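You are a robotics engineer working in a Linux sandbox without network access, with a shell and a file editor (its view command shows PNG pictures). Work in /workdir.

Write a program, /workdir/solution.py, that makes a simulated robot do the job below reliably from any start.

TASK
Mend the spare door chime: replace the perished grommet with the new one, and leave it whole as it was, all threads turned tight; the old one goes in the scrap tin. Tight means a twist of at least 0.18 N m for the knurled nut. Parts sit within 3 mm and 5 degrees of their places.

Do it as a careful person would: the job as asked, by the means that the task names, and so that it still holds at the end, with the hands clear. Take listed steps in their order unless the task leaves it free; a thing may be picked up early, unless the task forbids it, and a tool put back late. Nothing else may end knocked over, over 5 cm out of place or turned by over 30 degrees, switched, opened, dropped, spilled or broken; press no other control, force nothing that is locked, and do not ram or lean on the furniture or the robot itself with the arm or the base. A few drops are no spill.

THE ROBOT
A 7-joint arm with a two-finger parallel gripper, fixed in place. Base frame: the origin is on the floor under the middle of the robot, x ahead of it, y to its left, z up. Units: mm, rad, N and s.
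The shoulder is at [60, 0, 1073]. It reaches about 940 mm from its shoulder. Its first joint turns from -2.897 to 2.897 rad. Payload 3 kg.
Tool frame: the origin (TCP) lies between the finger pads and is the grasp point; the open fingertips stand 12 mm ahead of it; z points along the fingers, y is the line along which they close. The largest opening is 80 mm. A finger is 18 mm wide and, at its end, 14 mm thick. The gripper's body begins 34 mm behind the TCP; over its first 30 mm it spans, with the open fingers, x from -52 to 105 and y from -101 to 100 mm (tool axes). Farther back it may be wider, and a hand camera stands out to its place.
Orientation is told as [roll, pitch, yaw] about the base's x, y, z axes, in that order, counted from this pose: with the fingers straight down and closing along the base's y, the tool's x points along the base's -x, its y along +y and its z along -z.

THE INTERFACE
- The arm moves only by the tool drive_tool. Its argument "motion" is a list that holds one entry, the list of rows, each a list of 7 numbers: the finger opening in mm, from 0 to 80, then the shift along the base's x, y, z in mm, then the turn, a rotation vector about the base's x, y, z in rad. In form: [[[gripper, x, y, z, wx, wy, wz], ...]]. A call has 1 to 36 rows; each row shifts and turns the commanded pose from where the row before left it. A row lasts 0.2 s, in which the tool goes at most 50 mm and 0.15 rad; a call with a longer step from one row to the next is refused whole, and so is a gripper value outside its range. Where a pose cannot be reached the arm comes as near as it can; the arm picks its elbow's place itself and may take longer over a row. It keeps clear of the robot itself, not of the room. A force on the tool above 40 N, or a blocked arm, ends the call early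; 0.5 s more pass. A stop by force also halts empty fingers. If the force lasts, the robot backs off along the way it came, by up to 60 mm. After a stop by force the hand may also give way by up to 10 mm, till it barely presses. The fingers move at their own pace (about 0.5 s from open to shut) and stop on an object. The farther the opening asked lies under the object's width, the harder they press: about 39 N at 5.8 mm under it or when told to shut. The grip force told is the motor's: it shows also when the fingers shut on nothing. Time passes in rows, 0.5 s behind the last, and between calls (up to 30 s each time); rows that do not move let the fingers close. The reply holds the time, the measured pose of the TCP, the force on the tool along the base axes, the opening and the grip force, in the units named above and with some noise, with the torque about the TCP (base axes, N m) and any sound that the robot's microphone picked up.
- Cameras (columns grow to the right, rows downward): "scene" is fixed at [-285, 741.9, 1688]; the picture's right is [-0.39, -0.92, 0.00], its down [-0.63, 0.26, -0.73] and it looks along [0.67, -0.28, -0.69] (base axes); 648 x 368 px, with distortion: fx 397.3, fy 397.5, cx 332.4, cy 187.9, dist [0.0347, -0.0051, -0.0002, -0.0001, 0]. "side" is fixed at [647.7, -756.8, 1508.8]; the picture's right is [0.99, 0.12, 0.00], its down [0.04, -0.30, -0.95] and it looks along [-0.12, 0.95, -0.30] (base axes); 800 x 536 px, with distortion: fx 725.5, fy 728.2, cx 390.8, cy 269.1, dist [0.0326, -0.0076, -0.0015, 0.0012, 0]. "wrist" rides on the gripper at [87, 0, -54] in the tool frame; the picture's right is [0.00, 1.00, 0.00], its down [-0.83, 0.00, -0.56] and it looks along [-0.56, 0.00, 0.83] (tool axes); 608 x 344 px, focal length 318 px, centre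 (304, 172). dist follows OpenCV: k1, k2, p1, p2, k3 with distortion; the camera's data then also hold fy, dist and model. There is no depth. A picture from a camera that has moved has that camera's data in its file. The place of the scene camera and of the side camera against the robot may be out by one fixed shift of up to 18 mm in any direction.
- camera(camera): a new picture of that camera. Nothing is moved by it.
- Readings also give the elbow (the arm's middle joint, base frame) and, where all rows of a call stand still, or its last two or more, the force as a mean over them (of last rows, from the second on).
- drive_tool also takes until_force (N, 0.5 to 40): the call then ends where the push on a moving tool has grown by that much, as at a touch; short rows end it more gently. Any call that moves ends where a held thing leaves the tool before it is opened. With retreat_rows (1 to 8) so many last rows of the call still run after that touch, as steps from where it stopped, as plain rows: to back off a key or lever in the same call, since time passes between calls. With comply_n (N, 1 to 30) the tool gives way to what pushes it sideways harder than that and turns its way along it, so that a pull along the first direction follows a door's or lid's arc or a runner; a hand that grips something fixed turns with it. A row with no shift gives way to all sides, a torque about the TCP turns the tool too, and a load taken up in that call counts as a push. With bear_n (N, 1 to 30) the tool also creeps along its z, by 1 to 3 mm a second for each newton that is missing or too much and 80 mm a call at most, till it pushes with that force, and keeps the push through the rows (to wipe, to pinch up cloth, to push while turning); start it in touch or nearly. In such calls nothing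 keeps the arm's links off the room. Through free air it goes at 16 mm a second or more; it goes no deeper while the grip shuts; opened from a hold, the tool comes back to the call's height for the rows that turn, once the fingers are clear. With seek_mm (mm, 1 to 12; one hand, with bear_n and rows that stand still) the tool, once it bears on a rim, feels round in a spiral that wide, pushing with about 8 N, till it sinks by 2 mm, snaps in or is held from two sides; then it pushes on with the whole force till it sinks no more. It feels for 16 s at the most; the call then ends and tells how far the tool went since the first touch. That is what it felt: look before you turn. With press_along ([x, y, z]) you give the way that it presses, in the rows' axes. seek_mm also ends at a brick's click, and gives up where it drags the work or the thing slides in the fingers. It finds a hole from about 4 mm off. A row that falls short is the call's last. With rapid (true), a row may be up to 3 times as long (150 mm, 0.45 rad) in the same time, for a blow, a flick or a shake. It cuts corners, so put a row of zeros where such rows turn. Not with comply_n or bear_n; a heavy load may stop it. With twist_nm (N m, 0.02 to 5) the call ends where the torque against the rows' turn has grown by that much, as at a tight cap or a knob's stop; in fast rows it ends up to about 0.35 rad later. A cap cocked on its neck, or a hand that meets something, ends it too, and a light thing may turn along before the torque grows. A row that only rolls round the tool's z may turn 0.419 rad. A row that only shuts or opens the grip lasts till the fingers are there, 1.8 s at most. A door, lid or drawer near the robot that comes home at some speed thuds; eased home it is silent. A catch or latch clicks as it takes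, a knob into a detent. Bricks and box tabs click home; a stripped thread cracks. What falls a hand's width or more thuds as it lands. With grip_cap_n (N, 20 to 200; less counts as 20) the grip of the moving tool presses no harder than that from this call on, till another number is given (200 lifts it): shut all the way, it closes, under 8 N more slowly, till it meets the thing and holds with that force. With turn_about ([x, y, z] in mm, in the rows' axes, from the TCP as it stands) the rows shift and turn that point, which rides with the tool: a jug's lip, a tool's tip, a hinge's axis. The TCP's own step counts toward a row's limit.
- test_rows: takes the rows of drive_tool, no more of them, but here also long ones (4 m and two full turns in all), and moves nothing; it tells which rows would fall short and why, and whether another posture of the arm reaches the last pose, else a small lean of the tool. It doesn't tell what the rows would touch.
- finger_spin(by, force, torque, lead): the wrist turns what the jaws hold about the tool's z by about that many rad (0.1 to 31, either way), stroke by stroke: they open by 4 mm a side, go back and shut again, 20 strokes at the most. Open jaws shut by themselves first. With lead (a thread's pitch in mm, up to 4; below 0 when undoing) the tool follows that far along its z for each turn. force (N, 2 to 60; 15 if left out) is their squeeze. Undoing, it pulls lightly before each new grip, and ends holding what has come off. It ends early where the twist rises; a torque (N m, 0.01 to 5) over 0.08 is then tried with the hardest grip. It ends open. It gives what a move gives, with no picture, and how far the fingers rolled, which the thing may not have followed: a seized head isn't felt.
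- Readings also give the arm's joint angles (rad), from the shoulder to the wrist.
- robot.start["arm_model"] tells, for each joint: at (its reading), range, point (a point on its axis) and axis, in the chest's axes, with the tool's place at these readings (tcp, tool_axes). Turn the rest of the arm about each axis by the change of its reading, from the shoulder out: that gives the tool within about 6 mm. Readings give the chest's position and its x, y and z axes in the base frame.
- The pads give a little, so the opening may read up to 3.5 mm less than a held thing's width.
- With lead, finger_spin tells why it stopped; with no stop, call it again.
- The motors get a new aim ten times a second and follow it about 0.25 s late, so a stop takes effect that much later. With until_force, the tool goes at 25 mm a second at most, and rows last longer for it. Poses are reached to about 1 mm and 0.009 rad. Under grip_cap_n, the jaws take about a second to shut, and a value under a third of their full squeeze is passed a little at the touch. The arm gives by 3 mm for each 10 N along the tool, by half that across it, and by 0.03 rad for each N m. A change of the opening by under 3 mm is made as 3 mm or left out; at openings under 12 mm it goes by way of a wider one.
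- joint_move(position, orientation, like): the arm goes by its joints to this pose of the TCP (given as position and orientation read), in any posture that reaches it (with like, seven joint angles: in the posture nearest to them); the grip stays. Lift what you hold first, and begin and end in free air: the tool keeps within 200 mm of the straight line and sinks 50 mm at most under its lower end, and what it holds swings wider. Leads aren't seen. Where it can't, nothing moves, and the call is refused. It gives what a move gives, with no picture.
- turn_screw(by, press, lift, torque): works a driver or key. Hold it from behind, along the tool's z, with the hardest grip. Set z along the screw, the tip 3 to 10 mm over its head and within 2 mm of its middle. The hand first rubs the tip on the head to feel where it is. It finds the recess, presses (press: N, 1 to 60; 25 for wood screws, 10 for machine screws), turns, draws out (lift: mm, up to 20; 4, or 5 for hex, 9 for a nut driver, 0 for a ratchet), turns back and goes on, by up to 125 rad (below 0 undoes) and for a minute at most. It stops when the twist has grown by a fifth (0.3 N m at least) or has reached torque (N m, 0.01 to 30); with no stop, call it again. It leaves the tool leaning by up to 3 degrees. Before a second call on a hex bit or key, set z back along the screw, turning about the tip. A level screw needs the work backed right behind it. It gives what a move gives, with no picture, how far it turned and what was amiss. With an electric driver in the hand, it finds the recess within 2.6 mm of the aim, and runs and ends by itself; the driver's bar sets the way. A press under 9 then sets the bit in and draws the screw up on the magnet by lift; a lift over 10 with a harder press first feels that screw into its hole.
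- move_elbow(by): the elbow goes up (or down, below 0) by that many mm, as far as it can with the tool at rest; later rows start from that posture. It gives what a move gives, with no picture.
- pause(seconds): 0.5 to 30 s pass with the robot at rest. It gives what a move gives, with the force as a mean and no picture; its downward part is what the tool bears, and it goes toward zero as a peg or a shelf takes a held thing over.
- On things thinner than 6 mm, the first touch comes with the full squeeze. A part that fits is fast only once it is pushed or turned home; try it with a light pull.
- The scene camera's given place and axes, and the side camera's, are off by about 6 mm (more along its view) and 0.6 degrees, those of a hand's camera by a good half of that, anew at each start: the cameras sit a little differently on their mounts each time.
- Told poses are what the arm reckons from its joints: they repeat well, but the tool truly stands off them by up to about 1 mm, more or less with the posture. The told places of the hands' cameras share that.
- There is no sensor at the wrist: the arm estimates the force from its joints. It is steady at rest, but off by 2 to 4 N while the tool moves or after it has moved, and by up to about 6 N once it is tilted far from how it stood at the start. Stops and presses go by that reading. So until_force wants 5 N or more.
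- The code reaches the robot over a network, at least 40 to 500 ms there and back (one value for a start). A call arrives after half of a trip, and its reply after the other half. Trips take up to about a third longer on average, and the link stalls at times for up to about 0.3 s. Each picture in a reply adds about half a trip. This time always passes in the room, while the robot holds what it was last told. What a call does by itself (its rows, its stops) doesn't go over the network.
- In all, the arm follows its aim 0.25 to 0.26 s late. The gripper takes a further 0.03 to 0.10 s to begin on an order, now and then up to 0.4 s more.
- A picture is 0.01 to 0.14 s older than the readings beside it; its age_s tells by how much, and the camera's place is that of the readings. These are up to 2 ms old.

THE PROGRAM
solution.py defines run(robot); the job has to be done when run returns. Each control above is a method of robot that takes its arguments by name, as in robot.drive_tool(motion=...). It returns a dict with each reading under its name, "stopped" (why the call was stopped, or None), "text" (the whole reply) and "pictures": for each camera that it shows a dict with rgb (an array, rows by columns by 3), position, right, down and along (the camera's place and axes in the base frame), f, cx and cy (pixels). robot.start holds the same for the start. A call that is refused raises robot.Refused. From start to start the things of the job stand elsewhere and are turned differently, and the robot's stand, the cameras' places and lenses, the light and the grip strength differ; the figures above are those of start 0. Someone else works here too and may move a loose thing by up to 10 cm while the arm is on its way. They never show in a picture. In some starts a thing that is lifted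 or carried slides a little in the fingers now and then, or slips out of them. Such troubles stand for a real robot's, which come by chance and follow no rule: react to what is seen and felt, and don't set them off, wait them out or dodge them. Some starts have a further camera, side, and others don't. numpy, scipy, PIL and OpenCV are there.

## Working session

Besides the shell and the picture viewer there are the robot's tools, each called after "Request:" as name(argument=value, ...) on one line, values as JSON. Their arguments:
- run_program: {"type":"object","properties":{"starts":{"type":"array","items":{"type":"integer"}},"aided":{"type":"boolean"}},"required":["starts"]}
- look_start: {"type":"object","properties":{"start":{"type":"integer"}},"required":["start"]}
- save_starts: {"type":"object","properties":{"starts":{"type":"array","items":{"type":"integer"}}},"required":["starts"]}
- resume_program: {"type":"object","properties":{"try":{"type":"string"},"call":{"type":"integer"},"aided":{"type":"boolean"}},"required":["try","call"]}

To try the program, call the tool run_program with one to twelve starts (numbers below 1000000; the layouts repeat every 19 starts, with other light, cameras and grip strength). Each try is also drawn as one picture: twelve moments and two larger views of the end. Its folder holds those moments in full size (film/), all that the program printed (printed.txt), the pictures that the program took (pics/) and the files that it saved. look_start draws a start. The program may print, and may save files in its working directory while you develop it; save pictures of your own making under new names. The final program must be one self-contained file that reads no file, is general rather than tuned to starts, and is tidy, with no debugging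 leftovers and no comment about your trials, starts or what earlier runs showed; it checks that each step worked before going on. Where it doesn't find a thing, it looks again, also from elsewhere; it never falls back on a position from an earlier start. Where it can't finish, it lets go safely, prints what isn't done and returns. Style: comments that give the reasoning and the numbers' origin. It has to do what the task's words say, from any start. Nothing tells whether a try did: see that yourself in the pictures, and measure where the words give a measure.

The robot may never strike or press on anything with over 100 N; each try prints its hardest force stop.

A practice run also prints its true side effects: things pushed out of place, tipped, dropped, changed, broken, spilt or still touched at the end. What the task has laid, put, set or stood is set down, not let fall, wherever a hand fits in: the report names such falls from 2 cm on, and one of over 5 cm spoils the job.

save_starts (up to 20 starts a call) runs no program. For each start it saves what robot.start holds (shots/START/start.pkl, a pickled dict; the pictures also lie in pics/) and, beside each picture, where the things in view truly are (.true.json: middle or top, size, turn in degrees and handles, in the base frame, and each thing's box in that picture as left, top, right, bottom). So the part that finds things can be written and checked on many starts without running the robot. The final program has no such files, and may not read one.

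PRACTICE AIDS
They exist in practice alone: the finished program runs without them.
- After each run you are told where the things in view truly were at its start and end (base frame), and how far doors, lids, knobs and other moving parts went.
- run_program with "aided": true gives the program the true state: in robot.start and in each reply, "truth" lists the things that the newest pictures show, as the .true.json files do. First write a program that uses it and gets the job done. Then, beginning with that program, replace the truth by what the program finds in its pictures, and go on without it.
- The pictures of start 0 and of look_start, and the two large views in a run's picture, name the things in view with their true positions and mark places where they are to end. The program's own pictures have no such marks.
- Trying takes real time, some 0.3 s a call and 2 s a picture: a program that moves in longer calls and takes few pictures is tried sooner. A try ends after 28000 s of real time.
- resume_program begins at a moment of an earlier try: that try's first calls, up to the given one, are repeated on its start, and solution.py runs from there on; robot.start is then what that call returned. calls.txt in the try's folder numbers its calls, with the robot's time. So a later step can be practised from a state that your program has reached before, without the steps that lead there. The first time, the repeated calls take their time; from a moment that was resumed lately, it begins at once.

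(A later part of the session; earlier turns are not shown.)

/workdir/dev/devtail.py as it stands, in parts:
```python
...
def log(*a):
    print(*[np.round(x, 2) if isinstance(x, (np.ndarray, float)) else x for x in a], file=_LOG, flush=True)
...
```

Request:
run_program(starts=[3,4,5,6,8,9,10,13,14,15,16,17], aided=true)

```text
start 3: the program ran to its end; ended at 885 s after 478 calls; force stops 0; side effects: none; picture: runs/023_start3/film.png
truly, at the start (base frame, mm): new grommet middle [333.0, 306.0, 913.0], turned 153.0 degrees; chime cover middle [405.0, 476.0, 945.0], turned -45.0 degrees; knurled nut middle [405.0, 476.0, 984.0], turned -45.0 degrees; chime scrap top [132.0, 581.0, 904.0], turned -32.0 degrees; scrap tin middle [132.0, 581.0, 914.0], turned -32.0 degrees
truly, at the end (base frame, mm): new grommet middle [343.0, 478.0, 928.0], turned -22.0 degrees; chime cover middle [405.0, 476.0, 945.0], turned -45.0 degrees; knurled nut middle [405.0, 476.0, 984.0], turned -38.0 degrees; perished grommet middle [133.0, 583.0, 909.0], turned -45.0 degrees; chime scrap top [132.0, 581.0, 904.0], turned -32.0 degrees; torch middle [479.0, 692.0, 922.0], turned -155.0 degrees; tape measure middle [628.0, 628.0, 933.0], turned 165.0 degrees; scrap tin middle [132.0, 581.0, 914.0], turned -32.0 degrees; battery tester spring contact middle [576.0, 225.0, 925.0], slid to -0.0 (shut 0.0, open 6.0); rubber mallet middle [798.0, 402.0, 929.0], turned 143.0 degrees; battery tester middle [614.0, 218.0, 915.0], turned -53.0 degrees; battery tester button middle [606.0, 187.0, 920.0], slid to -0.0 (shut 0.0, open 2.0); workbench right drawer middle [550.0, 348.0, 731.0], slid to 0.0 (shut 0.0, open 370.0); anchors drawer of the organizer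 middle [387.0, 894.0, 1099.0], slid to 0.0 (shut 0.0, open 110.0); faucet drawer of the organizer middle [387.0, 894.0, 1014.0], slid to 0.0 (shut 0.0, open 110.0); spackle tub middle [638.0, 653.0, 1423.0], turned -23.0 degrees
truly, parts that move: battery tester spring contact slides from 0 (shut) to 6 (open) mm: -0 at the start, -0 to -0 on the way, -0 at the end; battery tester button slides from 0 (shut) to 2 (open) mm: -0 at the start, -0 to -0 on the way, -0 at the end; anchors drawer of the organizer slides from 0 (shut) to 110 (open) mm: 0 at the start, 0 to 0 on the way, 0 at the end; faucet drawer of the organizer slides from 0 (shut) to 110 (open) mm: 0 at the start, 0 to 0 on the way, 0 at the end; washers drawer of the organizer slides from 0 (shut) to 110 (open) mm: -0 at the start, -0 to -0 on the way, -0 at the end; spare drawer of the organizer slides from 0 (shut) to 110 (open) mm: 0 at the start, 0 to 0 on the way, 0 at the end; felt drawer of the organizer slides from 0 (shut) to 110 (open) mm: 0 at the start, 0 to 0 on the way, 0 at the end; workbench right drawer slides from 0 (shut) to 370 (open) mm: 0 at the start, 0 to 0 on the way, 0 at the end
lift the tone bar off: the hand cannot get at the new grommet
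The chime is mended.

start 4: the program ran to its end; ended at 945 s after 573 calls; force stops 0; side effects: none; picture: runs/023_start4/film.png
truly, at the start (base frame, mm): new grommet middle [333.0, 516.0, 917.0], turned -8.0 degrees; chime cover middle [511.0, 511.0, 945.0], turned -45.0 degrees; knurled nut middle [511.0, 511.0, 984.0], turned -45.0 degrees; chime scrap top [350.0, 647.0, 904.0], turned -33.0 degrees
truly, at the end (base frame, mm): new grommet middle [449.0, 514.0, 928.0], turned -26.0 degrees; chime cover middle [511.0, 512.0, 945.0], turned -45.0 degrees; knurled nut middle [511.0, 511.0, 984.0], turned 18.0 degrees; perished grommet middle [352.0, 651.0, 909.0], turned -45.0 degrees; chime scrap top [350.0, 647.0, 904.0], turned -33.0 degrees; torch middle [586.0, 727.0, 922.0], turned -155.0 degrees; scrap tin middle [350.0, 647.0, 914.0], turned -33.0 degrees; tape measure middle [734.0, 663.0, 933.0], turned 165.0 degrees; battery tester spring contact middle [682.0, 260.0, 925.0], slid to -0.0 (shut 0.0, open 6.0); rubber mallet middle [904.0, 437.0, 929.0], turned 143.0 degrees; battery tester middle [720.0, 253.0, 915.0], turned -53.0 degrees; battery tester button middle [712.0, 222.0, 920.0], slid to -0.0 (shut 0.0, open 2.0); workbench right drawer middle [656.0, 384.0, 731.0], slid to 0.0 (shut 0.0, open 370.0); anchors drawer of the organizer middle [493.0, 930.0, 1099.0], slid to 0.0 (shut 0.0, open 110.0); faucet drawer of the organizer middle [493.0, 930.0, 1014.0], slid to 0.0 (shut 0.0, open 110.0); spackle tub middle [744.0, 689.0, 1423.0], turned -23.0 degrees
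truly, parts that move: battery tester spring contact slides from 0 (shut) to 6 (open) mm: -0 at the start, -0 to -0 on the way, -0 at the end; battery tester button slides from 0 (shut) to 2 (open) mm: -0 at the start, -0 to -0 on the way, -0 at the end; anchors drawer of the organizer slides from 0 (shut) to 110 (open) mm: 0 at the start, 0 to 0 on the way, 0 at the end; faucet drawer of the organizer slides from 0 (shut) to 110 (open) mm: 0 at the start, 0 to 0 on the way, 0 at the end; washers drawer of the organizer slides from 0 (shut) to 110 (open) mm: -0 at the start, -0 to -0 on the way, -0 at the end; spare drawer of the organizer slides from 0 (shut) to 110 (open) mm: 0 at the start, 0 to 0 on the way, 0 at the end; felt drawer of the organizer slides from 0 (shut) to 110 (open) mm: 0 at the start, 0 to 0 on the way, 0 at the end; workbench right drawer slides from 0 (shut) to 370 (open) mm: 0 at the start, 0 to 0 on the way, 0 at the end
lift the tone bar off: the long bar slipped out of the fingers
fit the new grommet: the new grommet slipped out of the fingers
fit the new grommet: stopped in row 1: the held thing left the tool; the commanded pose is now the measured one
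screw the nut on tight: the knurled nut slipped out of the fingers
The chime is mended.

start 5: the program ran to its end; ended at 1094 s after 586 calls; force stops 0; side effects: none; picture: runs/023_start5/film.png
truly, at the start (base frame, mm): new grommet middle [456.0, 323.0, 917.0], turned -148.0 degrees; chime cover middle [511.0, 441.0, 945.0], turned -45.0 degrees; knurled nut middle [511.0, 441.0, 984.0], turned -45.0 degrees; chime scrap top [262.0, 593.0, 904.0], turned -57.0 degrees; scrap tin middle [262.0, 593.0, 914.0], turned -57.0 degrees
truly, at the end (base frame, mm): new grommet middle [449.0, 443.0, 928.0], turned -112.0 degrees; chime cover middle [512.0, 441.0, 945.0], turned -45.0 degrees; knurled nut middle [511.0, 441.0, 984.0], turned -37.0 degrees; perished grommet middle [266.0, 594.0, 909.0], turned -45.0 degrees; torch middle [586.0, 656.0, 922.0], turned -155.0 degrees; tape measure middle [734.0, 593.0, 933.0], turned 165.0 degrees; scrap tin middle [263.0, 593.0, 914.0], turned -57.0 degrees; battery tester spring contact middle [682.0, 189.0, 925.0], slid to -0.0 (shut 0.0, open 6.0); rubber mallet middle [904.0, 366.0, 929.0], turned 143.0 degrees; battery tester middle [720.0, 182.0, 915.0], turned -53.0 degrees; battery tester button middle [712.0, 151.0, 920.0], slid to -0.0 (shut 0.0, open 2.0); workbench right drawer middle [656.0, 313.0, 731.0], slid to 0.0 (shut 0.0, open 370.0); anchors drawer of the organizer middle [493.0, 859.0, 1099.0], slid to 0.0 (shut 0.0, open 110.0); faucet drawer of the organizer middle [493.0, 859.0, 1014.0], slid to 0.0 (shut 0.0, open 110.0); spackle tub middle [744.0, 618.0, 1423.0], turned -23.0 degrees; wood glue tub middle [675.0, 687.0, 1432.0], turned -30.0 degrees
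truly, parts that move: battery tester spring contact slides from 0 (shut) to 6 (open) mm: -0 at the start, -0 to -0 on the way, -0 at the end; battery tester button slides from 0 (shut) to 2 (open) mm: -0 at the start, -0 to -0 on the way, -0 at the end; anchors drawer of the organizer slides from 0 (shut) to 110 (open) mm: 0 at the start, 0 to 0 on the way, 0 at the end; faucet drawer of the organizer slides from 0 (shut) to 110 (open) mm: 0 at the start, 0 to 0 on the way, 0 at the end; washers drawer of the organizer slides from 0 (shut) to 110 (open) mm: -0 at the start, -0 to -0 on the way, -0 at the end; spare drawer of the organizer slides from 0 (shut) to 110 (open) mm: 0 at the start, 0 to 0 on the way, 0 at the end; felt drawer of the organizer slides from 0 (shut) to 110 (open) mm: 0 at the start, 0 to 0 on the way, 0 at the end; workbench right drawer slides from 0 (shut) to 370 (open) mm: 0 at the start, 0 to 0 on the way, 0 at the end
fit the new grommet: the new grommet does not go down to its place
fit the new grommet: the new grommet does not sit as it did
fit the new grommet: the new grommet does not sit as it did
The chime is mended.

start 6: the program ran to its end; ended at 912 s after 513 calls; force stops 0; side effects: none; picture: runs/023_start6/film.png
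truly, at the start (base frame, mm): new grommet middle [305.0, 373.0, 905.0], turned -72.0 degrees; chime cover middle [476.0, 476.0, 945.0], turned -45.0 degrees; knurled nut middle [476.0, 476.0, 984.0], turned -45.0 degrees; chime scrap top [285.0, 626.0, 904.0], turned -60.0 degrees; battery tester spring contact middle [647.0, 225.0, 925.0], slid to -0.0 (shut 0.0, open 6.0); battery tester button middle [677.0, 187.0, 920.0], slid to -0.0 (shut 0.0, open 2.0); battery tester middle [684.0, 218.0, 915.0], turned -53.0 degrees
truly, at the end (base frame, mm): new grommet middle [414.0, 478.0, 928.0], turned -68.0 degrees; chime cover middle [476.0, 476.0, 945.0], turned -45.0 degrees; knurled nut middle [476.0, 476.0, 984.0], turned -68.0 degrees; perished grommet middle [287.0, 632.0, 909.0], turned -43.0 degrees; chime scrap top [284.0, 630.0, 904.0], turned -61.0 degrees; torch middle [550.0, 692.0, 922.0], turned -155.0 degrees; scrap tin middle [284.0, 630.0, 914.0], turned -61.0 degrees; tape measure middle [699.0, 628.0, 933.0], turned 165.0 degrees; battery tester spring contact middle [647.0, 225.0, 925.0], slid to -0.0 (shut 0.0, open 6.0); rubber mallet middle [868.0, 402.0, 929.0], turned 143.0 degrees; wall anchor middle [468.0, 860.0, 1089.0], turned 153.0 degrees; battery tester middle [684.0, 218.0, 915.0], turned -53.0 degrees; battery tester button middle [677.0, 187.0, 920.0], slid to -0.0 (shut 0.0, open 2.0); faucet washer middle [466.0, 861.0, 1001.0], turned 153.0 degrees; wall anchor middle [459.0, 893.0, 1089.0], turned 144.0 degrees; workbench right drawer middle [621.0, 348.0, 731.0], slid to 0.0 (shut 0.0, open 370.0)
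truly, parts that move: battery tester spring contact slides from 0 (shut) to 6 (open) mm: -0 at the start, -0 to -0 on the way, -0 at the end; battery tester button slides from 0 (shut) to 2 (open) mm: -0 at the start, -0 to -0 on the way, -0 at the end; anchors drawer of the organizer slides from 0 (shut) to 110 (open) mm: 0 at the start, 0 to 0 on the way, 0 at the end; faucet drawer of the organizer slides from 0 (shut) to 110 (open) mm: 0 at the start, 0 to 0 on the way, 0 at the end; washers drawer of the organizer slides from 0 (shut) to 110 (open) mm: -0 at the start, -0 to -0 on the way, -0 at the end; workbench right drawer slides from 0 (shut) to 370 (open) mm: 0 at the start, 0 to 0 on the way, 0 at the end; spare drawer of the organizer slides from 0 (shut) to 110 (open) mm: 0 at the start, 0 to 0 on the way, 0 at the end; workbench left top drawer slides from 0 (shut) to 370 (open) mm: 0 at the start, 0 to 0 on the way, 0 at the end
lift the tone bar off: the long bar slipped out of the fingers
fit the new grommet: the new grommet does not sit as it did
fit the new grommet: the new grommet does not sit as it did
The chime is mended.

start 8: the program ran to its end; ended at 833 s after 466 calls; force stops 0; side effects: none; picture: runs/023_start8/film.png
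truly, at the start (base frame, mm): new grommet middle [390.0, 403.0, 911.0], turned 24.0 degrees; chime cover middle [334.0, 547.0, 945.0], turned -45.0 degrees; knurled nut middle [334.0, 547.0, 984.0], turned -45.0 degrees; chime scrap top [89.0, 673.0, 904.0], turned -74.0 degrees; scrap tin middle [89.0, 673.0, 914.0], turned -74.0 degrees
truly, at the end (base frame, mm): new grommet middle [273.0, 549.0, 928.0], turned 112.0 degrees; chime cover middle [335.0, 547.0, 945.0], turned -45.0 degrees; knurled nut middle [334.0, 547.0, 984.0], turned -37.0 degrees; perished grommet middle [91.0, 677.0, 909.0], turned -45.0 degrees; chime scrap top [89.0, 673.0, 904.0], turned -74.0 degrees; torch middle [409.0, 762.0, 922.0], turned -155.0 degrees; tape measure middle [557.0, 699.0, 933.0], turned 165.0 degrees; scrap tin middle [89.0, 673.0, 914.0], turned -74.0 degrees; battery tester spring contact middle [506.0, 295.0, 925.0], slid to -0.0 (shut 0.0, open 6.0); rubber mallet middle [727.0, 472.0, 929.0], turned 143.0 degrees; battery tester middle [543.0, 288.0, 915.0], turned -53.0 degrees; battery tester button middle [535.0, 257.0, 920.0], slid to -0.0 (shut 0.0, open 2.0); workbench right drawer middle [479.0, 419.0, 731.0], slid to 0.0 (shut 0.0, open 370.0); anchors drawer of the organizer middle [316.0, 965.0, 1099.0], slid to 0.0 (shut 0.0, open 110.0); faucet drawer of the organizer middle [316.0, 965.0, 1014.0], slid to 0.0 (shut 0.0, open 110.0); spackle tub middle [567.0, 724.0, 1423.0], turned -23.0 degrees
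truly, parts that move: battery tester spring contact slides from 0 (shut) to 6 (open) mm: -0 at the start, -0 to -0 on the way, -0 at the end; anchors drawer of the organizer slides from 0 (shut) to 110 (open) mm: 0 at the start, 0 to 0 on the way, 0 at the end; faucet drawer of the organizer slides from 0 (shut) to 110 (open) mm: 0 at the start, 0 to 0 on the way, 0 at the end; washers drawer of the organizer slides from 0 (shut) to 110 (open) mm: -0 at the start, -0 to -0 on the way, -0 at the end; spare drawer of the organizer slides from 0 (shut) to 110 (open) mm: 0 at the start, 0 to 0 on the way, 0 at the end; felt drawer of the organizer slides from 0 (shut) to 110 (open) mm: 0 at the start, 0 to 0 on the way, 0 at the end; battery tester button slides from 0 (shut) to 2 (open) mm: -0 at the start, -0 to -0 on the way, -0 at the end; workbench right drawer slides from 0 (shut) to 370 (open) mm: 0 at the start, 0 to 0 on the way, 0 at the end
The chime is mended.

start 9: the program ran to its end; ended at 891 s after 508 calls; force stops 0; side effects: none; picture: runs/023_start9/film.png
truly, at the start (base frame, mm): new grommet middle [315.0, 414.0, 917.0], turned 147.0 degrees; chime cover middle [441.0, 511.0, 945.0], turned -45.0 degrees; knurled nut middle [441.0, 511.0, 984.0], turned -45.0 degrees; chime scrap top [246.0, 679.0, 904.0], turned -66.0 degrees
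truly, at the end (base frame, mm): new grommet middle [378.0, 514.0, 928.0], turned -158.0 degrees; chime cover middle [440.0, 512.0, 945.0], turned -45.0 degrees; knurled nut middle [441.0, 511.0, 984.0], turned -35.0 degrees; perished grommet middle [245.0, 680.0, 909.0], turned -45.0 degrees; chime scrap top [246.0, 679.0, 904.0], turned -66.0 degrees; torch middle [515.0, 727.0, 922.0], turned -155.0 degrees; tape measure middle [663.0, 663.0, 933.0], turned 165.0 degrees; scrap tin middle [246.0, 679.0, 914.0], turned -66.0 degrees; battery tester spring contact middle [612.0, 260.0, 925.0], slid to -0.0 (shut 0.0, open 6.0); rubber mallet middle [833.0, 437.0, 929.0], turned 143.0 degrees; battery tester middle [649.0, 253.0, 915.0], turned -53.0 degrees; battery tester button middle [641.0, 222.0, 920.0], slid to -0.0 (shut 0.0, open 2.0); workbench right drawer middle [585.0, 384.0, 731.0], slid to 0.0 (shut 0.0, open 370.0); anchors drawer of the organizer middle [422.0, 930.0, 1099.0], slid to 0.0 (shut 0.0, open 110.0); faucet drawer of the organizer middle [422.0, 930.0, 1014.0], slid to 0.0 (shut 0.0, open 110.0); spackle tub middle [673.0, 689.0, 1423.0], turned -23.0 degrees
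truly, parts that move: battery tester spring contact slides from 0 (shut) to 6 (open) mm: -0 at the start, -0 to -0 on the way, -0 at the end; battery tester button slides from 0 (shut) to 2 (open) mm: -0 at the start, -0 to -0 on the way, -0 at the end; anchors drawer of the organizer slides from 0 (shut) to 110 (open) mm: 0 at the start, 0 to 0 on the way, 0 at the end; faucet drawer of the organizer slides from 0 (shut) to 110 (open) mm: 0 at the start, 0 to 0 on the way, 0 at the end; washers drawer of the organizer slides from 0 (shut) to 110 (open) mm: -0 at the start, -0 to -0 on the way, -0 at the end; spare drawer of the organizer slides from 0 (shut) to 110 (open) mm: 0 at the start, 0 to 0 on the way, 0 at the end; felt drawer of the organizer slides from 0 (shut) to 110 (open) mm: 0 at the start, 0 to 0 on the way, 0 at the end; workbench right drawer slides from 0 (shut) to 370 (open) mm: 0 at the start, 0 to 0 on the way, 0 at the end
fit the new grommet: the new grommet does not go down to its place
The chime is mended.

start 10: the program ran to its end; ended at 881 s after 466 calls; force stops 0; side effects: none; picture: runs/023_start10/film.png
truly, at the start (base frame, mm): new grommet middle [475.0, 337.0, 905.0], turned -7.0 degrees; chime cover middle [476.0, 547.0, 945.0], turned -45.0 degrees; knurled nut middle [476.0, 547.0, 984.0], turned -45.0 degrees; chime scrap top [293.0, 735.0, 904.0], turned -52.0 degrees; battery tester spring contact middle [647.0, 295.0, 925.0], slid to -0.0 (shut 0.0, open 6.0); battery tester button middle [677.0, 257.0, 920.0], slid to -0.0 (shut 0.0, open 2.0); battery tester middle [684.0, 288.0, 915.0], turned -53.0 degrees
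truly, at the end (base frame, mm): new grommet middle [414.0, 549.0, 928.0], turned 82.0 degrees; chime cover middle [476.0, 548.0, 945.0], turned -45.0 degrees; knurled nut middle [476.0, 547.0, 983.0], turned -48.0 degrees; perished grommet middle [295.0, 736.0, 909.0], turned -45.0 degrees; chime scrap top [293.0, 735.0, 904.0], turned -52.0 degrees; torch middle [550.0, 762.0, 922.0], turned -155.0 degrees; tape measure middle [699.0, 699.0, 933.0], turned 165.0 degrees; scrap tin middle [293.0, 735.0, 914.0], turned -52.0 degrees; battery tester spring contact middle [647.0, 295.0, 925.0], slid to -0.0 (shut 0.0, open 6.0); rubber mallet middle [868.0, 472.0, 929.0], turned 143.0 degrees; battery tester middle [684.0, 288.0, 915.0], turned -53.0 degrees; battery tester button middle [677.0, 257.0, 920.0], slid to -0.0 (shut 0.0, open 2.0); workbench right drawer middle [621.0, 419.0, 731.0], slid to 0.0 (shut 0.0, open 370.0); anchors drawer of the organizer middle [457.0, 965.0, 1099.0], slid to 0.0 (shut 0.0, open 110.0); faucet drawer of the organizer middle [457.0, 965.0, 1014.0], slid to 0.0 (shut 0.0, open 110.0); spackle tub middle [709.0, 724.0, 1423.0], turned -23.0 degrees
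truly, parts that move: battery tester spring contact slides from 0 (shut) to 6 (open) mm: -0 at the start, -0 to -0 on the way, -0 at the end; battery tester button slides from 0 (shut) to 2 (open) mm: -0 at the start, -0 to -0 on the way, -0 at the end; anchors drawer of the organizer slides from 0 (shut) to 110 (open) mm: 0 at the start, 0 to 0 on the way, 0 at the end; faucet drawer of the organizer slides from 0 (shut) to 110 (open) mm: 0 at the start, 0 to 0 on the way, 0 at the end; washers drawer of the organizer slides from 0 (shut) to 110 (open) mm: -0 at the start, -0 to -0 on the way, -0 at the end; spare drawer of the organizer slides from 0 (shut) to 110 (open) mm: 0 at the start, 0 to 0 on the way, 0 at the end; felt drawer of the organizer slides from 0 (shut) to 110 (open) mm: 0 at the start, 0 to 0 on the way, 0 at the end; workbench right drawer slides from 0 (shut) to 370 (open) mm: 0 at the start, 0 to 0 on the way, 0 at the end
fit the new grommet: the new grommet does not sit as it did
The chime is mended.

start 13: the program ran to its end; ended at 1189 s after 615 calls; force stops 0; side effects: none; picture: runs/023_start13/film.png
truly, at the start (base frame, mm): new grommet middle [519.0, 423.0, 917.0], turned 2.0 degrees; chime cover middle [511.0, 582.0, 945.0], turned -45.0 degrees; knurled nut middle [511.0, 582.0, 984.0], turned -45.0 degrees; chime scrap top [349.0, 729.0, 904.0], turned -35.0 degrees; battery tester spring contact middle [682.0, 331.0, 925.0], slid to -0.0 (shut 0.0, open 6.0); battery tester button middle [712.0, 293.0, 920.0], slid to -0.0 (shut 0.0, open 2.0); battery tester middle [720.0, 324.0, 915.0], turned -53.0 degrees
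truly, at the end (base frame, mm): new grommet middle [449.0, 585.0, 928.0], turned 15.0 degrees; chime cover middle [512.0, 582.0, 945.0], turned -45.0 degrees; knurled nut middle [511.0, 582.0, 984.0], turned -41.0 degrees; perished grommet middle [351.0, 731.0, 909.0], turned -46.0 degrees; chime scrap top [349.0, 729.0, 904.0], turned -35.0 degrees; torch middle [585.0, 798.0, 922.0], turned -155.0 degrees; scrap tin middle [349.0, 729.0, 914.0], turned -35.0 degrees; tape measure middle [734.0, 734.0, 933.0], turned 165.0 degrees; battery tester spring contact middle [682.0, 331.0, 925.0], slid to -0.0 (shut 0.0, open 6.0); rubber mallet middle [904.0, 508.0, 929.0], turned 143.0 degrees; battery tester middle [720.0, 324.0, 915.0], turned -53.0 degrees; battery tester button middle [712.0, 293.0, 920.0], slid to -0.0 (shut 0.0, open 2.0); wall anchor middle [494.0, 999.0, 1089.0], turned 144.0 degrees; workbench right drawer middle [656.0, 455.0, 731.0], slid to 0.0 (shut 0.0, open 370.0); anchors drawer of the organizer middle [493.0, 1000.0, 1099.0], slid to 0.0 (shut 0.0, open 110.0); faucet drawer of the organizer middle [493.0, 1000.0, 1014.0], slid to 0.0 (shut 0.0, open 110.0)
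truly, parts that move: battery tester spring contact slides from 0 (shut) to 6 (open) mm: -0 at the start, -0 to -0 on the way, -0 at the end; battery tester button slides from 0 (shut) to 2 (open) mm: -0 at the start, -0 to -0 on the way, -0 at the end; anchors drawer of the organizer slides from 0 (shut) to 110 (open) mm: 0 at the start, 0 to 0 on the way, 0 at the end; faucet drawer of the organizer slides from 0 (shut) to 110 (open) mm: 0 at the start, 0 to 0 on the way, 0 at the end; washers drawer of the organizer slides from 0 (shut) to 110 (open) mm: -0 at the start, -0 to -0 on the way, -0 at the end; spare drawer of the organizer slides from 0 (shut) to 110 (open) mm: 0 at the start, 0 to 0 on the way, 0 at the end; felt drawer of the organizer slides from 0 (shut) to 110 (open) mm: 0 at the start, 0 to 0 on the way, 0 at the end; workbench right drawer slides from 0 (shut) to 370 (open) mm: 0 at the start, 0 to 0 on the way, 0 at the end
lift the cover off: the cover slipped out of the fingers
put the tone bar back: the long bar slipped out of the fingers
put the tone bar back: the hand cannot get at the long bar
put the tone bar back: the hand cannot get at the long bar
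put the tone bar back: the hand cannot get at the long bar
The chime is mended.

start 14: the program ran to its end; ended at 834 s after 685 calls; force stops 0; side effects: none; picture: runs/023_start14/film.png
truly, at the start (base frame, mm): new grommet middle [363.0, 552.0, 917.0], turned 112.0 degrees; chime cover middle [476.0, 617.0, 945.0], turned -45.0 degrees; knurled nut middle [476.0, 617.0, 984.0], turned -45.0 degrees; chime scrap top [298.0, 773.0, 904.0], turned -13.0 degrees
truly, at the end (base frame, mm): new grommet middle [202.0, 649.0, 905.0], turned 52.0 degrees; grommet middle [479.0, 674.0, 928.0], turned -45.0 degrees; short tone bar middle [506.0, 647.0, 936.0], turned -45.0 degrees; chime cover middle [593.0, 448.0, 930.0], turned -135.0 degrees; keeper cap middle [248.0, 628.0, 907.0], turned -45.0 degrees; keeper cap middle [479.0, 674.0, 946.0], turned -45.0 degrees; knurled nut middle [281.0, 660.0, 909.0], turned -42.0 degrees; perished grommet middle [294.0, 765.0, 909.0], turned -142.0 degrees; chime scrap top [299.0, 767.0, 904.0], turned -13.0 degrees; scrap tin middle [299.0, 767.0, 914.0], turned -13.0 degrees; wall anchor middle [468.0, 1001.0, 1089.0], turned 153.0 degrees; torch middle [550.0, 833.0, 922.0], turned -155.0 degrees; anchors drawer of the organizer middle [457.0, 1036.0, 1099.0], slid to 0.0 (shut 0.0, open 110.0); faucet drawer of the organizer middle [457.0, 1036.0, 1014.0], slid to 0.0 (shut 0.0, open 110.0); flat washer middle [385.0, 1083.0, 1084.0], turned 153.0 degrees; washers drawer of the organizer middle [377.0, 1116.0, 1099.0], slid to -0.0 (shut 0.0, open 110.0)
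truly, parts that move: battery tester spring contact slides from 0 (shut) to 6 (open) mm: -0 at the start, -0 to -0 on the way, -0 at the end; battery tester button slides from 0 (shut) to 2 (open) mm: -0 at the start, -0 to -0 on the way, -0 at the end; anchors drawer of the organizer slides from 0 (shut) to 110 (open) mm: 0 at the start, 0 to 0 on the way, 0 at the end; faucet drawer of the organizer slides from 0 (shut) to 110 (open) mm: 0 at the start, 0 to 0 on the way, 0 at the end; washers drawer of the organizer slides from 0 (shut) to 110 (open) mm: -0 at the start, -0 to -0 on the way, -0 at the end; spare drawer of the organizer slides from 0 (shut) to 110 (open) mm: 0 at the start, 0 to 0 on the way, 0 at the end; felt drawer of the organizer slides from 0 (shut) to 110 (open) mm: 0 at the start, 0 to 0 on the way, 0 at the end; workbench right drawer slides from 0 (shut) to 370 (open) mm: 0 at the start, 0 to 0 on the way, 0 at the end
put the old grommet in the tin: the old grommet slipped out of the fingers
put the old grommet in the tin: the hand does not get into the tin
put the old grommet in the tin: the hand cannot get at the old grommet
put the old grommet in the tin: the hand does not get into the tin
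put the old grommet in the tin: the hand does not get into the tin
put the old grommet in the tin: the hand does not get into the tin
put the old grommet in the tin: the hand does not get into the tin
put the old grommet in the tin: the hand does not get into the tin
Not done: put the old grommet in the tin; fit the new grommet; put the tone bar back; press the first keeper cap on; press the second keeper cap on; put the cover back; screw the nut on tight

start 15: the program ran to its end; ended at 862 s after 469 calls; force stops 0; side effects: none; picture: runs/023_start15/film.png
truly, at the start (base frame, mm): new grommet middle [477.0, 323.0, 905.0], turned 119.0 degrees; chime cover middle [441.0, 582.0, 945.0], turned -45.0 degrees; knurled nut middle [441.0, 582.0, 984.0], turned -45.0 degrees; chime scrap top [223.0, 766.0, 904.0], turned -26.0 degrees
truly, at the end (base frame, mm): new grommet middle [378.0, 585.0, 928.0], turned 118.0 degrees; chime cover middle [441.0, 582.0, 945.0], turned -45.0 degrees; knurled nut middle [441.0, 582.0, 984.0], turned -37.0 degrees; perished grommet middle [224.0, 769.0, 909.0], turned -45.0 degrees; chime scrap top [223.0, 766.0, 904.0], turned -26.0 degrees; torch middle [515.0, 798.0, 922.0], turned -155.0 degrees; tape measure middle [663.0, 734.0, 933.0], turned 165.0 degrees; scrap tin middle [223.0, 766.0, 914.0], turned -26.0 degrees; battery tester spring contact middle [612.0, 331.0, 925.0], slid to -0.0 (shut 0.0, open 6.0); rubber mallet middle [833.0, 508.0, 929.0], turned 143.0 degrees; battery tester middle [649.0, 324.0, 915.0], turned -53.0 degrees; battery tester button middle [641.0, 293.0, 920.0], slid to -0.0 (shut 0.0, open 2.0); faucet washer middle [431.0, 967.0, 1001.0], turned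 153.0 degrees; wall anchor middle [424.0, 999.0, 1089.0], turned 144.0 degrees; workbench right drawer middle [585.0, 455.0, 731.0], slid to 0.0 (shut 0.0, open 370.0); anchors drawer of the organizer middle [422.0, 1000.0, 1099.0], slid to 0.0 (shut 0.0, open 110.0)
truly, parts that move: battery tester spring contact slides from 0 (shut) to 6 (open) mm: -0 at the start, -0 to -0 on the way, -0 at the end; battery tester button slides from 0 (shut) to 2 (open) mm: -0 at the start, -0 to -0 on the way, -0 at the end; anchors drawer of the organizer slides from 0 (shut) to 110 (open) mm: 0 at the start, 0 to 0 on the way, 0 at the end; faucet drawer of the organizer slides from 0 (shut) to 110 (open) mm: 0 at the start, 0 to 0 on the way, 0 at the end; washers drawer of the organizer slides from 0 (shut) to 110 (open) mm: -0 at the start, -0 to -0 on the way, -0 at the end; workbench right drawer slides from 0 (shut) to 370 (open) mm: 0 at the start, 0 to 0 on the way, 0 at the end; spare drawer of the organizer slides from 0 (shut) to 110 (open) mm: 0 at the start, 0 to 0 on the way, 0 at the end; workbench left top drawer slides from 0 (shut) to 370 (open) mm: 0 at the start, 0 to 0 on the way, 0 at the end
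press the second keeper cap on: the keeper cap is not where it should be
The chime is mended.

start 16: the program ran to its end; ended at 990 s after 481 calls; force stops 0; side effects: none; picture: runs/023_start16/film.png
truly, at the start (base frame, mm): new grommet middle [343.0, 360.0, 912.0], turned -154.0 degrees; chime cover middle [299.0, 511.0, 945.0], turned -45.0 degrees; knurled nut middle [299.0, 511.0, 984.0], turned -45.0 degrees; chime scrap top [102.0, 687.0, 904.0], turned -24.0 degrees; battery tester spring contact middle [470.0, 260.0, 925.0], slid to -0.0 (shut 0.0, open 6.0); battery tester button middle [500.0, 222.0, 920.0], slid to -0.0 (shut 0.0, open 2.0); battery tester middle [508.0, 253.0, 915.0], turned -53.0 degrees
truly, at the end (base frame, mm): new grommet middle [237.0, 514.0, 928.0], turned -67.0 degrees; chime cover middle [300.0, 511.0, 945.0], turned -45.0 degrees; knurled nut middle [299.0, 511.0, 984.0], turned -39.0 degrees; perished grommet middle [103.0, 691.0, 909.0], turned -45.0 degrees; chime scrap top [102.0, 688.0, 904.0], turned -24.0 degrees; torch middle [373.0, 727.0, 922.0], turned -155.0 degrees; tape measure middle [522.0, 663.0, 933.0], turned 165.0 degrees; scrap tin middle [102.0, 688.0, 914.0], turned -24.0 degrees; battery tester spring contact middle [470.0, 260.0, 925.0], slid to -0.0 (shut 0.0, open 6.0); rubber mallet middle [692.0, 437.0, 929.0], turned 143.0 degrees; battery tester middle [508.0, 253.0, 915.0], turned -53.0 degrees; battery tester button middle [500.0, 222.0, 920.0], slid to -0.0 (shut 0.0, open 2.0); wall anchor middle [282.0, 929.0, 1089.0], turned 144.0 degrees; workbench right drawer middle [444.0, 384.0, 731.0], slid to 0.0 (shut 0.0, open 370.0); anchors drawer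 of the organizer middle [280.0, 930.0, 1099.0], slid to 0.0 (shut 0.0, open 110.0); faucet drawer of the organizer middle [280.0, 930.0, 1014.0], slid to 0.0 (shut 0.0, open 110.0)
truly, parts that move: battery tester spring contact slides from 0 (shut) to 6 (open) mm: -0 at the start, -0 to -0 on the way, -0 at the end; battery tester button slides from 0 (shut) to 2 (open) mm: -0 at the start, -0 to -0 on the way, -0 at the end; anchors drawer of the organizer slides from 0 (shut) to 110 (open) mm: 0 at the start, 0 to 0 on the way, 0 at the end; faucet drawer of the organizer slides from 0 (shut) to 110 (open) mm: 0 at the start, 0 to 0 on the way, 0 at the end; washers drawer of the organizer slides from 0 (shut) to 110 (open) mm: -0 at the start, -0 to -0 on the way, -0 at the end; spare drawer of the organizer slides from 0 (shut) to 110 (open) mm: 0 at the start, 0 to 0 on the way, 0 at the end; felt drawer of the organizer slides from 0 (shut) to 110 (open) mm: 0 at the start, 0 to 0 on the way, 0 at the end; workbench right drawer slides from 0 (shut) to 370 (open) mm: 0 at the start, 0 to 0 on the way, 0 at the end
fit the new grommet: a finger met something beside the new grommet
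The chime is mended.

start 17: the program ran to its end; ended at 852 s after 474 calls; force stops 0; side effects: none; picture: runs/023_start17/film.png
truly, at the start (base frame, mm): new grommet middle [342.0, 361.0, 911.0], turned -123.0 degrees; chime cover middle [405.0, 547.0, 945.0], turned -45.0 degrees; knurled nut middle [405.0, 547.0, 984.0], turned -45.0 degrees; chime scrap top [136.0, 631.0, 904.0], turned -65.0 degrees; scrap tin middle [136.0, 631.0, 914.0], turned -65.0 degrees
truly, at the end (base frame, mm): new grommet middle [343.0, 550.0, 928.0], turned 54.0 degrees; chime cover middle [405.0, 548.0, 945.0], turned -45.0 degrees; knurled nut middle [405.0, 547.0, 983.0], turned -49.0 degrees; perished grommet middle [136.0, 634.0, 909.0], turned -44.0 degrees; chime scrap top [136.0, 632.0, 904.0], turned -65.0 degrees; torch middle [479.0, 762.0, 922.0], turned -155.0 degrees; tape measure middle [628.0, 699.0, 933.0], turned 165.0 degrees; scrap tin middle [136.0, 632.0, 914.0], turned -65.0 degrees; battery tester spring contact middle [576.0, 295.0, 925.0], slid to -0.0 (shut 0.0, open 6.0); rubber mallet middle [798.0, 472.0, 929.0], turned 143.0 degrees; battery tester middle [614.0, 288.0, 915.0], turned -53.0 degrees; battery tester button middle [606.0, 257.0, 920.0], slid to -0.0 (shut 0.0, open 2.0); workbench right drawer middle [550.0, 419.0, 731.0], slid to 0.0 (shut 0.0, open 370.0); anchors drawer of the organizer middle [387.0, 965.0, 1099.0], slid to 0.0 (shut 0.0, open 110.0); faucet drawer of the organizer middle [387.0, 965.0, 1014.0], slid to 0.0 (shut 0.0, open 110.0); spackle tub middle [638.0, 724.0, 1423.0], turned -23.0 degrees
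truly, parts that move: battery tester spring contact slides from 0 (shut) to 6 (open) mm: -0 at the start, -0 to -0 on the way, -0 at the end; battery tester button slides from 0 (shut) to 2 (open) mm: -0 at the start, -0 to -0 on the way, -0 at the end; anchors drawer of the organizer slides from 0 (shut) to 110 (open) mm: 0 at the start, 0 to 0 on the way, 0 at the end; faucet drawer of the organizer slides from 0 (shut) to 110 (open) mm: 0 at the start, 0 to 0 on the way, 0 at the end; washers drawer of the organizer slides from 0 (shut) to 110 (open) mm: -0 at the start, -0 to -0 on the way, -0 at the end; spare drawer of the organizer slides from 0 (shut) to 110 (open) mm: 0 at the start, 0 to 0 on the way, 0 at the end; felt drawer of the organizer slides from 0 (shut) to 110 (open) mm: 0 at the start, 0 to 0 on the way, 0 at the end; workbench right drawer slides from 0 (shut) to 370 (open) mm: 0 at the start, 0 to 0 on the way, 0 at the end
The chime is mended.
```

```bash
cd /workdir/runs; cat > ../dev/sec.sh <<'E'
#!/bin/sh
# sec.sh run from to [all]
sed -n "/$2/,/$3/p" /workdir/runs/$1/log.txt | grep -v -E 'miss|camera wrist' | ( [ -n "$4" ] && cat || grep -v '^#' ) | sed -e "s/{'until_force': /uf/; s/{'grip_cap_n': /cap/; s/stopped in row \([0-9]*\): the force on the tool changed.*/STOP\1/; s/drive_ //" | cut -c1-${W:-170}
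E
chmod +x ../dev/sec.sh; ../dev/sec.sh 023_start14 '== put the old' 'Not done' | head -42; grep -E '^# [0-9]+ test' 023_start14/log.txt | tail -3
```

```text
== put the old grommet in the tin call 229
  go [-46.  -42.   69.8] 90 0
  still old grommet True rating 0.69 [-46.2  -43.27  27.5 ] true-est [0.2 1.4 0.4] tilt 0 yaw 0
  still old grommet True rating 0.51 [-45.98 -43.26  27.5 ] true-est [0.  1.4 0.4] tilt 0 yaw 0
!! put the old grommet in the tin: the old grommet slipped out of the fingers
  spot old grommet [(0.61, [-135.0, 57.0, 12.0]), (0.61, [-135.0, 13.0, 11.0]), (0.6, [-135.0, -10.0, 13.0])]
  examine old grommet False rating 0.38 [-133.96   61.9     4.11] lean 85 0 true []
  examine old grommet False rating 0.36 [-134.46   19.43   -0.36] lean 90 0 true-est [-20.4 -61.4   5.3] tilt 180 yaw -23
  spot old grommet [(0.61, [-157.0, -43.0, 5.0]), (0.55, [-89.0, -80.0, 25.0]), (0.53, [-207.0, -165.0, 19.0])]
  examine old grommet True rating 0.62 [-154.42  -42.84    6.14] lean 1 0 true-est [-0.4  0.9 -1.2] tilt 180 yaw -23
  go [-154.42  -42.84   50.8 ] 165 0
  still old grommet True rating 0.58 [-154.43  -42.32    5.5 ] true-est [-0.4  0.3 -0.6] tilt 180 yaw -23
  still old grommet True rating 0.5 [-153.82  -42.24    5.5 ] true-est [-1.   0.3 -0.6] tilt 180 yaw -23
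  still scrap tin True rating 0.64 [-235.73  -18.74   14.  ] true-est [-0.5  2.8 -0.1] tilt 0 yaw 32
!! put the old grommet in the tin: the hand does not get into the tin
  go [-215.8  -115.66   34.13] 60 0
  hold old grommet  still 0.48 [ 0.4 -0.  10. ] -4.4 moved 0.48 [ 0.4  0.  10. ] -4.4 TRUE [-1.1 -0.4 10.1] tilt 180 yaw -128 (hand yaw 60 tilt 0 w 23.2)
  still old grommet True rating 0.53 [-215.7  -115.36    5.5 ] true-est [ 0.1  1.2 -0.6] tilt 180 yaw -128
  spot scrap tin [(0.7, [-237.0, -13.0, 12.0])]
  examine scrap tin True rating 0.66 [-235.82  -14.26   12.62] lean 3 0 true-est [-0.4 -1.7  1.3] tilt 0 yaw 32
!! put the old grommet in the tin: the hand cannot get at the old grommet
  spot old grommet [(0.55, [-40.0, -118.0, 26.0]), (0.54, [-76.0, -100.0, 24.0]), (0.52, [-96.0, -102.0, 25.0])]
  examine old grommet False rating 0.47 [ -33.7  -118.48   39.61] lean 86 0 true []
  examine old grommet False rating 0.47 [-76.28 -98.5    4.61] lean 82 0 true []
  spot old grommet [(0.64, [-136.0, 49.0, 14.0]), (0.63, [-136.0, 14.0, 12.0]), (0.55, [241.0, 165.0, 15.0])]
  examine old grommet False rating 0.39 [-134.31   61.62    4.2 ] lean 83 0 true []
  examine old grommet False rating 0.36 [-133.74   18.45    0.36] lean 89 0 true []
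  spot old grommet [(0.56, [-48.0, -118.0, 25.0]), (0.54, [-19.0, -101.0, 25.0]), (0.53, [-77.0, -101.0, 26.0])]
  examine old grommet False rating 0.47 [-18.38 -98.34   5.58] lean 81 0 true []
  spot old grommet [(0.57, [-215.0, -114.0, 6.0]), (0.56, [-18.0, -102.0, 27.0]), (0.55, [-65.0, -102.0, 26.0])]
  examine old grommet True rating 0.57 [-214.99 -114.48    4.28] lean 4 0 true-est [-0.6  0.3  0.7] tilt 180 yaw -128
  go [-214.99 -114.48   47.8 ] 60 0
  still old grommet True rating 0.54 [-215.9  -115.19    5.5 ] true-est [ 0.3  1.  -0.6] tilt 180 yaw -128
  still old grommet True rating 0.5 [-216.18 -116.41    5.5 ] true-est [ 0.6  2.2 -0.6] tilt 180 yaw -128
  still scrap tin True rating 0.65 [-235.5  -18.6   14. ] true-est [-0.7  2.7 -0.1] tilt 0 yaw 32
!! put the old grommet in the tin: the hand does not get into the tin
  go [-215.5  -115.14   30.73] 60 0
  hold old grommet  still 0.39 [1.  0.  6.7] 1.6 moved 0.42 [1.  0.  5.5] -4.2 TRUE [-1.1  0.4  7.6] tilt 180 yaw -128 (hand yaw 60 tilt -0 w 23.2)
  still old grommet True rating 0.53 [-215.54 -115.23    5.5 ] true []
  spot scrap tin [(0.71, [-237.0, -13.0, 12.0])]
  examine scrap tin True rating 0.66 [-235.61  -14.12   12.81] lean 3 0 true []
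  go [-215.54 -115.23   47.8 ] 60 0
# 657 test would fall short: row 6, 7, 8, 9 (row 6: the arm is stretched; short by 7.0 mm and 0.209 rad; no clear posture reaches the last pose from here; it doe
# 658 test would fall short: row 7, 8, 9 (row 7: the arm is stretched; short by 15.0 mm and 0.384 rad; no clear posture reaches the last pose from here)
# 675 test would fall short: row 4, 5 (row 4: the arm is stretched; short by 31.0 mm and 0.122 rad; no clear posture reaches the last pose from here; it does wit
```

```bash
cd /workdir/runs; ../dev/sec.sh 023_start6 '== put the old' '== put the tone' all | sed -n '12,200p' | grep -v -E '^# [0-9]+ 1 t' | head -75
```

```text
# 237 4 t 440.7 [-46.7 -42.5  35.1] F [-0.3, 0.1, 1.0] Tz 0.11 w 25.3 cap20} 
# 238 7 t 442.8 [-46.3 -42.4  54.7] F [0.8, -0.7, -0.8] Tz 0.09 w 25.3  
# 241 13 t 447.0 [-242.9  -13.5  100.2] F [1.3, -0.3, -0.1] Tz 0.16 w 25.3  
  still scrap tin True rating 0.57 [-244.36  -21.62   11.1 ] true-est [-0.3 -5.2  3.2] tilt 0 yaw -16
  go [-244.36  -23.6    35.14] 90 0
# 245 4 t 449.8 [-244.4  -23.4   34.7] F [0.3, 0.4, 1.0] Tz 0.11 w 25.3  
  hold old grommet  still 0.59 [-2.   0.   8.9] 4.8 moved 0.59 [-2.   0.   8.9] 5.4 TRUE [-0.7  0.4  6.6] tilt 0 yaw 2 (hand yaw 90 tilt 0 w 25.3)
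# 248 14 t 454.1 [-244.5  -24.    17. ] F [0.1, 0.2, 2.6] Tz 0.03 w 25.3 uf6.0} STOP13
# 249 2 t 455.4 [-244.6  -24.1   17. ] F [0.3, 0.4, 2.1] Tz 0.03 w 36.2 cap200} 
# 250 4 t 456.9 [-243.9  -24.1   51.9] F [0.6, 0.0, -0.2] Tz 0.03 w 36.2  
  still old grommet True rating 0.73 [-244.34  -24.09    9.5 ] true-est [ 0.4  0.8 -0.2] tilt 0 yaw 2
# 255 3 t 460.4 [-244.4   12.1  130.9] F [0.0, -0.7, 0.5] Tz 0.16 w 36.2  
  still scrap tin True rating 0.64 [-243.21  -22.89   11.1 ] true-est [-1.5 -4.   3.2] tilt 0 yaw -16
  still old grommet True rating 0.81 [-243.71  -22.65    9.5 ] true-est [-0.2 -0.7 -0.2] tilt 0 yaw 2
== fit the new grommet call 257
  go [ -48.76 -193.22   47.8 ] 90 0
# 259 8 t 464.3 [ -48.5 -194.1   47.4] F [0.0, 1.4, 0.8] Tz 0.13 w 36.2  
# 260 2 t 465.3 [ -48.7 -193.6   47.4] F [0.2, 1.0, 0.4] Tz 0.1 w 36.2 cap200} 
  still new grommet True rating 0.78 [ -48.52 -193.85    5.5 ] true-est [ 0.4  0.  -0.2] tilt 180 yaw -27
# 264 4 t 468.8 [ -48.5 -194.3   12.6] F [0.1, -0.2, 0.3] Tz -0.02 w 36.2 uf6.0} 
  still new grommet True rating 0.65 [ -48.67 -194.19    5.5 ] true-est [ 0.5  0.3 -0.2] tilt 180 yaw -27
# 267 4 t 472.0 [ -48.4 -194.3   12.6] F [0.0, -0.5, 0.5] Tz -0.05 w 22.6 cap20} 
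# 268 7 t 474.0 [ -48.7 -193.8   32.8] F [-0.2, -1.3, 0.1] Tz 0.12 w 22.6  
  go [-46.03 -40.68  76.64] 90 0
# 270 9 t 477.3 [-46.  -40.5  76.5] F [0.3, -0.7, 0.1] Tz 0.14 w 22.6  
  hold new grommet  still 0.54 [-0.2 -0.   7.6] 1.3 moved 0.55 [-0.2  0.   6.8] -4.7 TRUE [-0.4  0.   7.3] tilt 180 yaw -26 (hand yaw 90 tilt 0 w 22.6)
# 273 3 t 479.8 [-45.8 -40.7  72.1] F [0.7, -0.4, 0.8] Tz -0.16 w 22.6 uf6.0} 
# 274 2 t 480.8 [-46.  -40.9  69.7] F [0.6, 0.0, 1.0] Tz 0.05 w 22.6 uf6.0} 
# 275 2 t 481.9 [-46.1 -40.7  67.8] F [1.1, 0.1, 1.3] Tz 0.17 w 22.6 uf6.0} 
# 276 2 t 482.9 [-46.  -40.7  65.5] F [1.0, 0.6, 1.5] Tz 0.04 w 22.6 uf6.0} 
# 277 19 t 484.5 [-46.  -40.6  60.8] F [0.4, -0.7, 2.2] Tz 0.06 w 22.6 uf6.0} STOP5
  hold new grommet  still 0.50 [-0.2 -0.   6.8] -0.2 moved 0.54 [-0.2 -0.   5.9] -4.6 TRUE [-0.3  0.   6.5] tilt 179 yaw -26 (hand yaw 90 tilt 0 w 22.6)
# 280 2 t 492.4 [-45.5 -42.5  34.8] F [0.6, -0.2, 0.7] Tz 0.09 w 23.6 {'bear_n': 8, 'seek_mm': 4} the tool went since the first touch: [-1.3, -2.1, -25.7] | stopped in ro
# 281 4 t 493.7 [-45.5 -42.5  34.8] F [-0.2, -0.5, 0.6] Tz 0.07 w 23.6 uf8.0} STOP3
# 282 2 t 495.0 [-45.5 -42.5  34.7] F [0.0, -0.4, 0.2] Tz 0.07 w 35.6 cap200} 
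  check_home new grommet seen [-46.79 -42.18  27.5 ] [-46.03 -40.53  27.5 ]
  go [-46.  -42.   69.8] 90 0
# 285 2 t 497.8 [-46.  -42.6  69.9] F [1.2, 1.5, 1.0] Tz 0.05 w 35.6 cap200} 
  still new grommet True rating 0.74 [-45.69 -43.6   27.5 ] true-est [0.4 1.1 0.8] tilt 180 yaw -23
!! fit the new grommet: the new grommet does not sit as it did
# 290 3 t 501.2 [-46.  -20.  206.9] F [-0.2, -0.7, -0.5] Tz 0.2 w 35.6  
  spot new grommet [(0.69, [-46.0, -47.0, 54.0])]
# 294 3 t 503.9 [-46.5 -35.7 149.1] F [0.0, 0.7, 1.3] Tz 0.06 w 35.6  
# 298 12 t 508.2 [-56.7 -44.5 149.7] F [0.9, -0.1, -0.9] Tz -0.1 w 35.6  
# 302 28 t 515.8 [-34.9 -45.1 149. ] F [-0.1, 0.0, 0.1] Tz 0.09 w 35.6  
  examine new grommet True rating 0.77 [-45.73 -42.27  28.79] lean 1 1 true-est [ 0.5 -0.3 -0.4] tilt 180 yaw -23
  check_home new grommet seen [-46.79 -42.18  27.5 ] [-46.03 -40.53  27.5 ]
  go [-46.  -42.   69.8] 90 0
# 305 12 t 520.3 [-46.  -42.   69.2] F [0.7, 0.4, 2.2] Tz 0.11 w 35.6  
# 306 2 t 521.3 [-46.  -42.   69.5] F [0.8, 0.4, 2.1] Tz 0.12 w 35.6 cap200} 
  still new grommet True rating 0.71 [-45.66 -43.21  27.5 ] true-est [0.4 0.7 0.8] tilt 180 yaw -23
!! fit the new grommet: the new grommet does not sit as it did
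# 311 3 t 524.7 [-45.6 -19.4 206. ] F [-0.6, -0.4, 1.0] Tz 0.09 w 35.6  
  spot new grommet [(0.69, [-47.0, -47.0, 53.0])]
# 315 3 t 527.3 [-46.8 -36.3 149.6] F [0.4, 0.9, 0.3] Tz 0.2 w 35.6  
# 319 12 t 531.6 [-57.9 -44.8 149.1] F [1.3, 0.5, 0.4] Tz -0.01 w 35.6  
# 323 28 t 539.2 [-35.3 -45.  149.3] F [0.5, 1.2, 0.7] Tz -0.14 w 35.6  
  examine new grommet True rating 0.76 [-45.73 -41.99  28.9 ] lean 2 2 true-est [ 0.5 -0.5 -0.6] tilt 180 yaw -23
  check_home new grommet seen [-46.79 -42.18  27.5 ] [-46.03 -40.53  27.5 ]
  go [-46.  -42.   69.8] 90 0
# 326 12 t 543.6 [-46.  -42.2  69.6] F [-0.1, -0.2, 0.2] Tz 0.08 w 35.6  
# 327 2 t 544.7 [-46.3 -42.3  69.6] F [0.2, 0.0, 0.2] Tz 0.14 w 35.6 cap200} 
  still new grommet True rating 0.72 [-45.39 -41.68  27.5 ] true-est [ 0.1 -0.8  0.8] tilt 180 yaw -23
== put the tone bar back call 329
```

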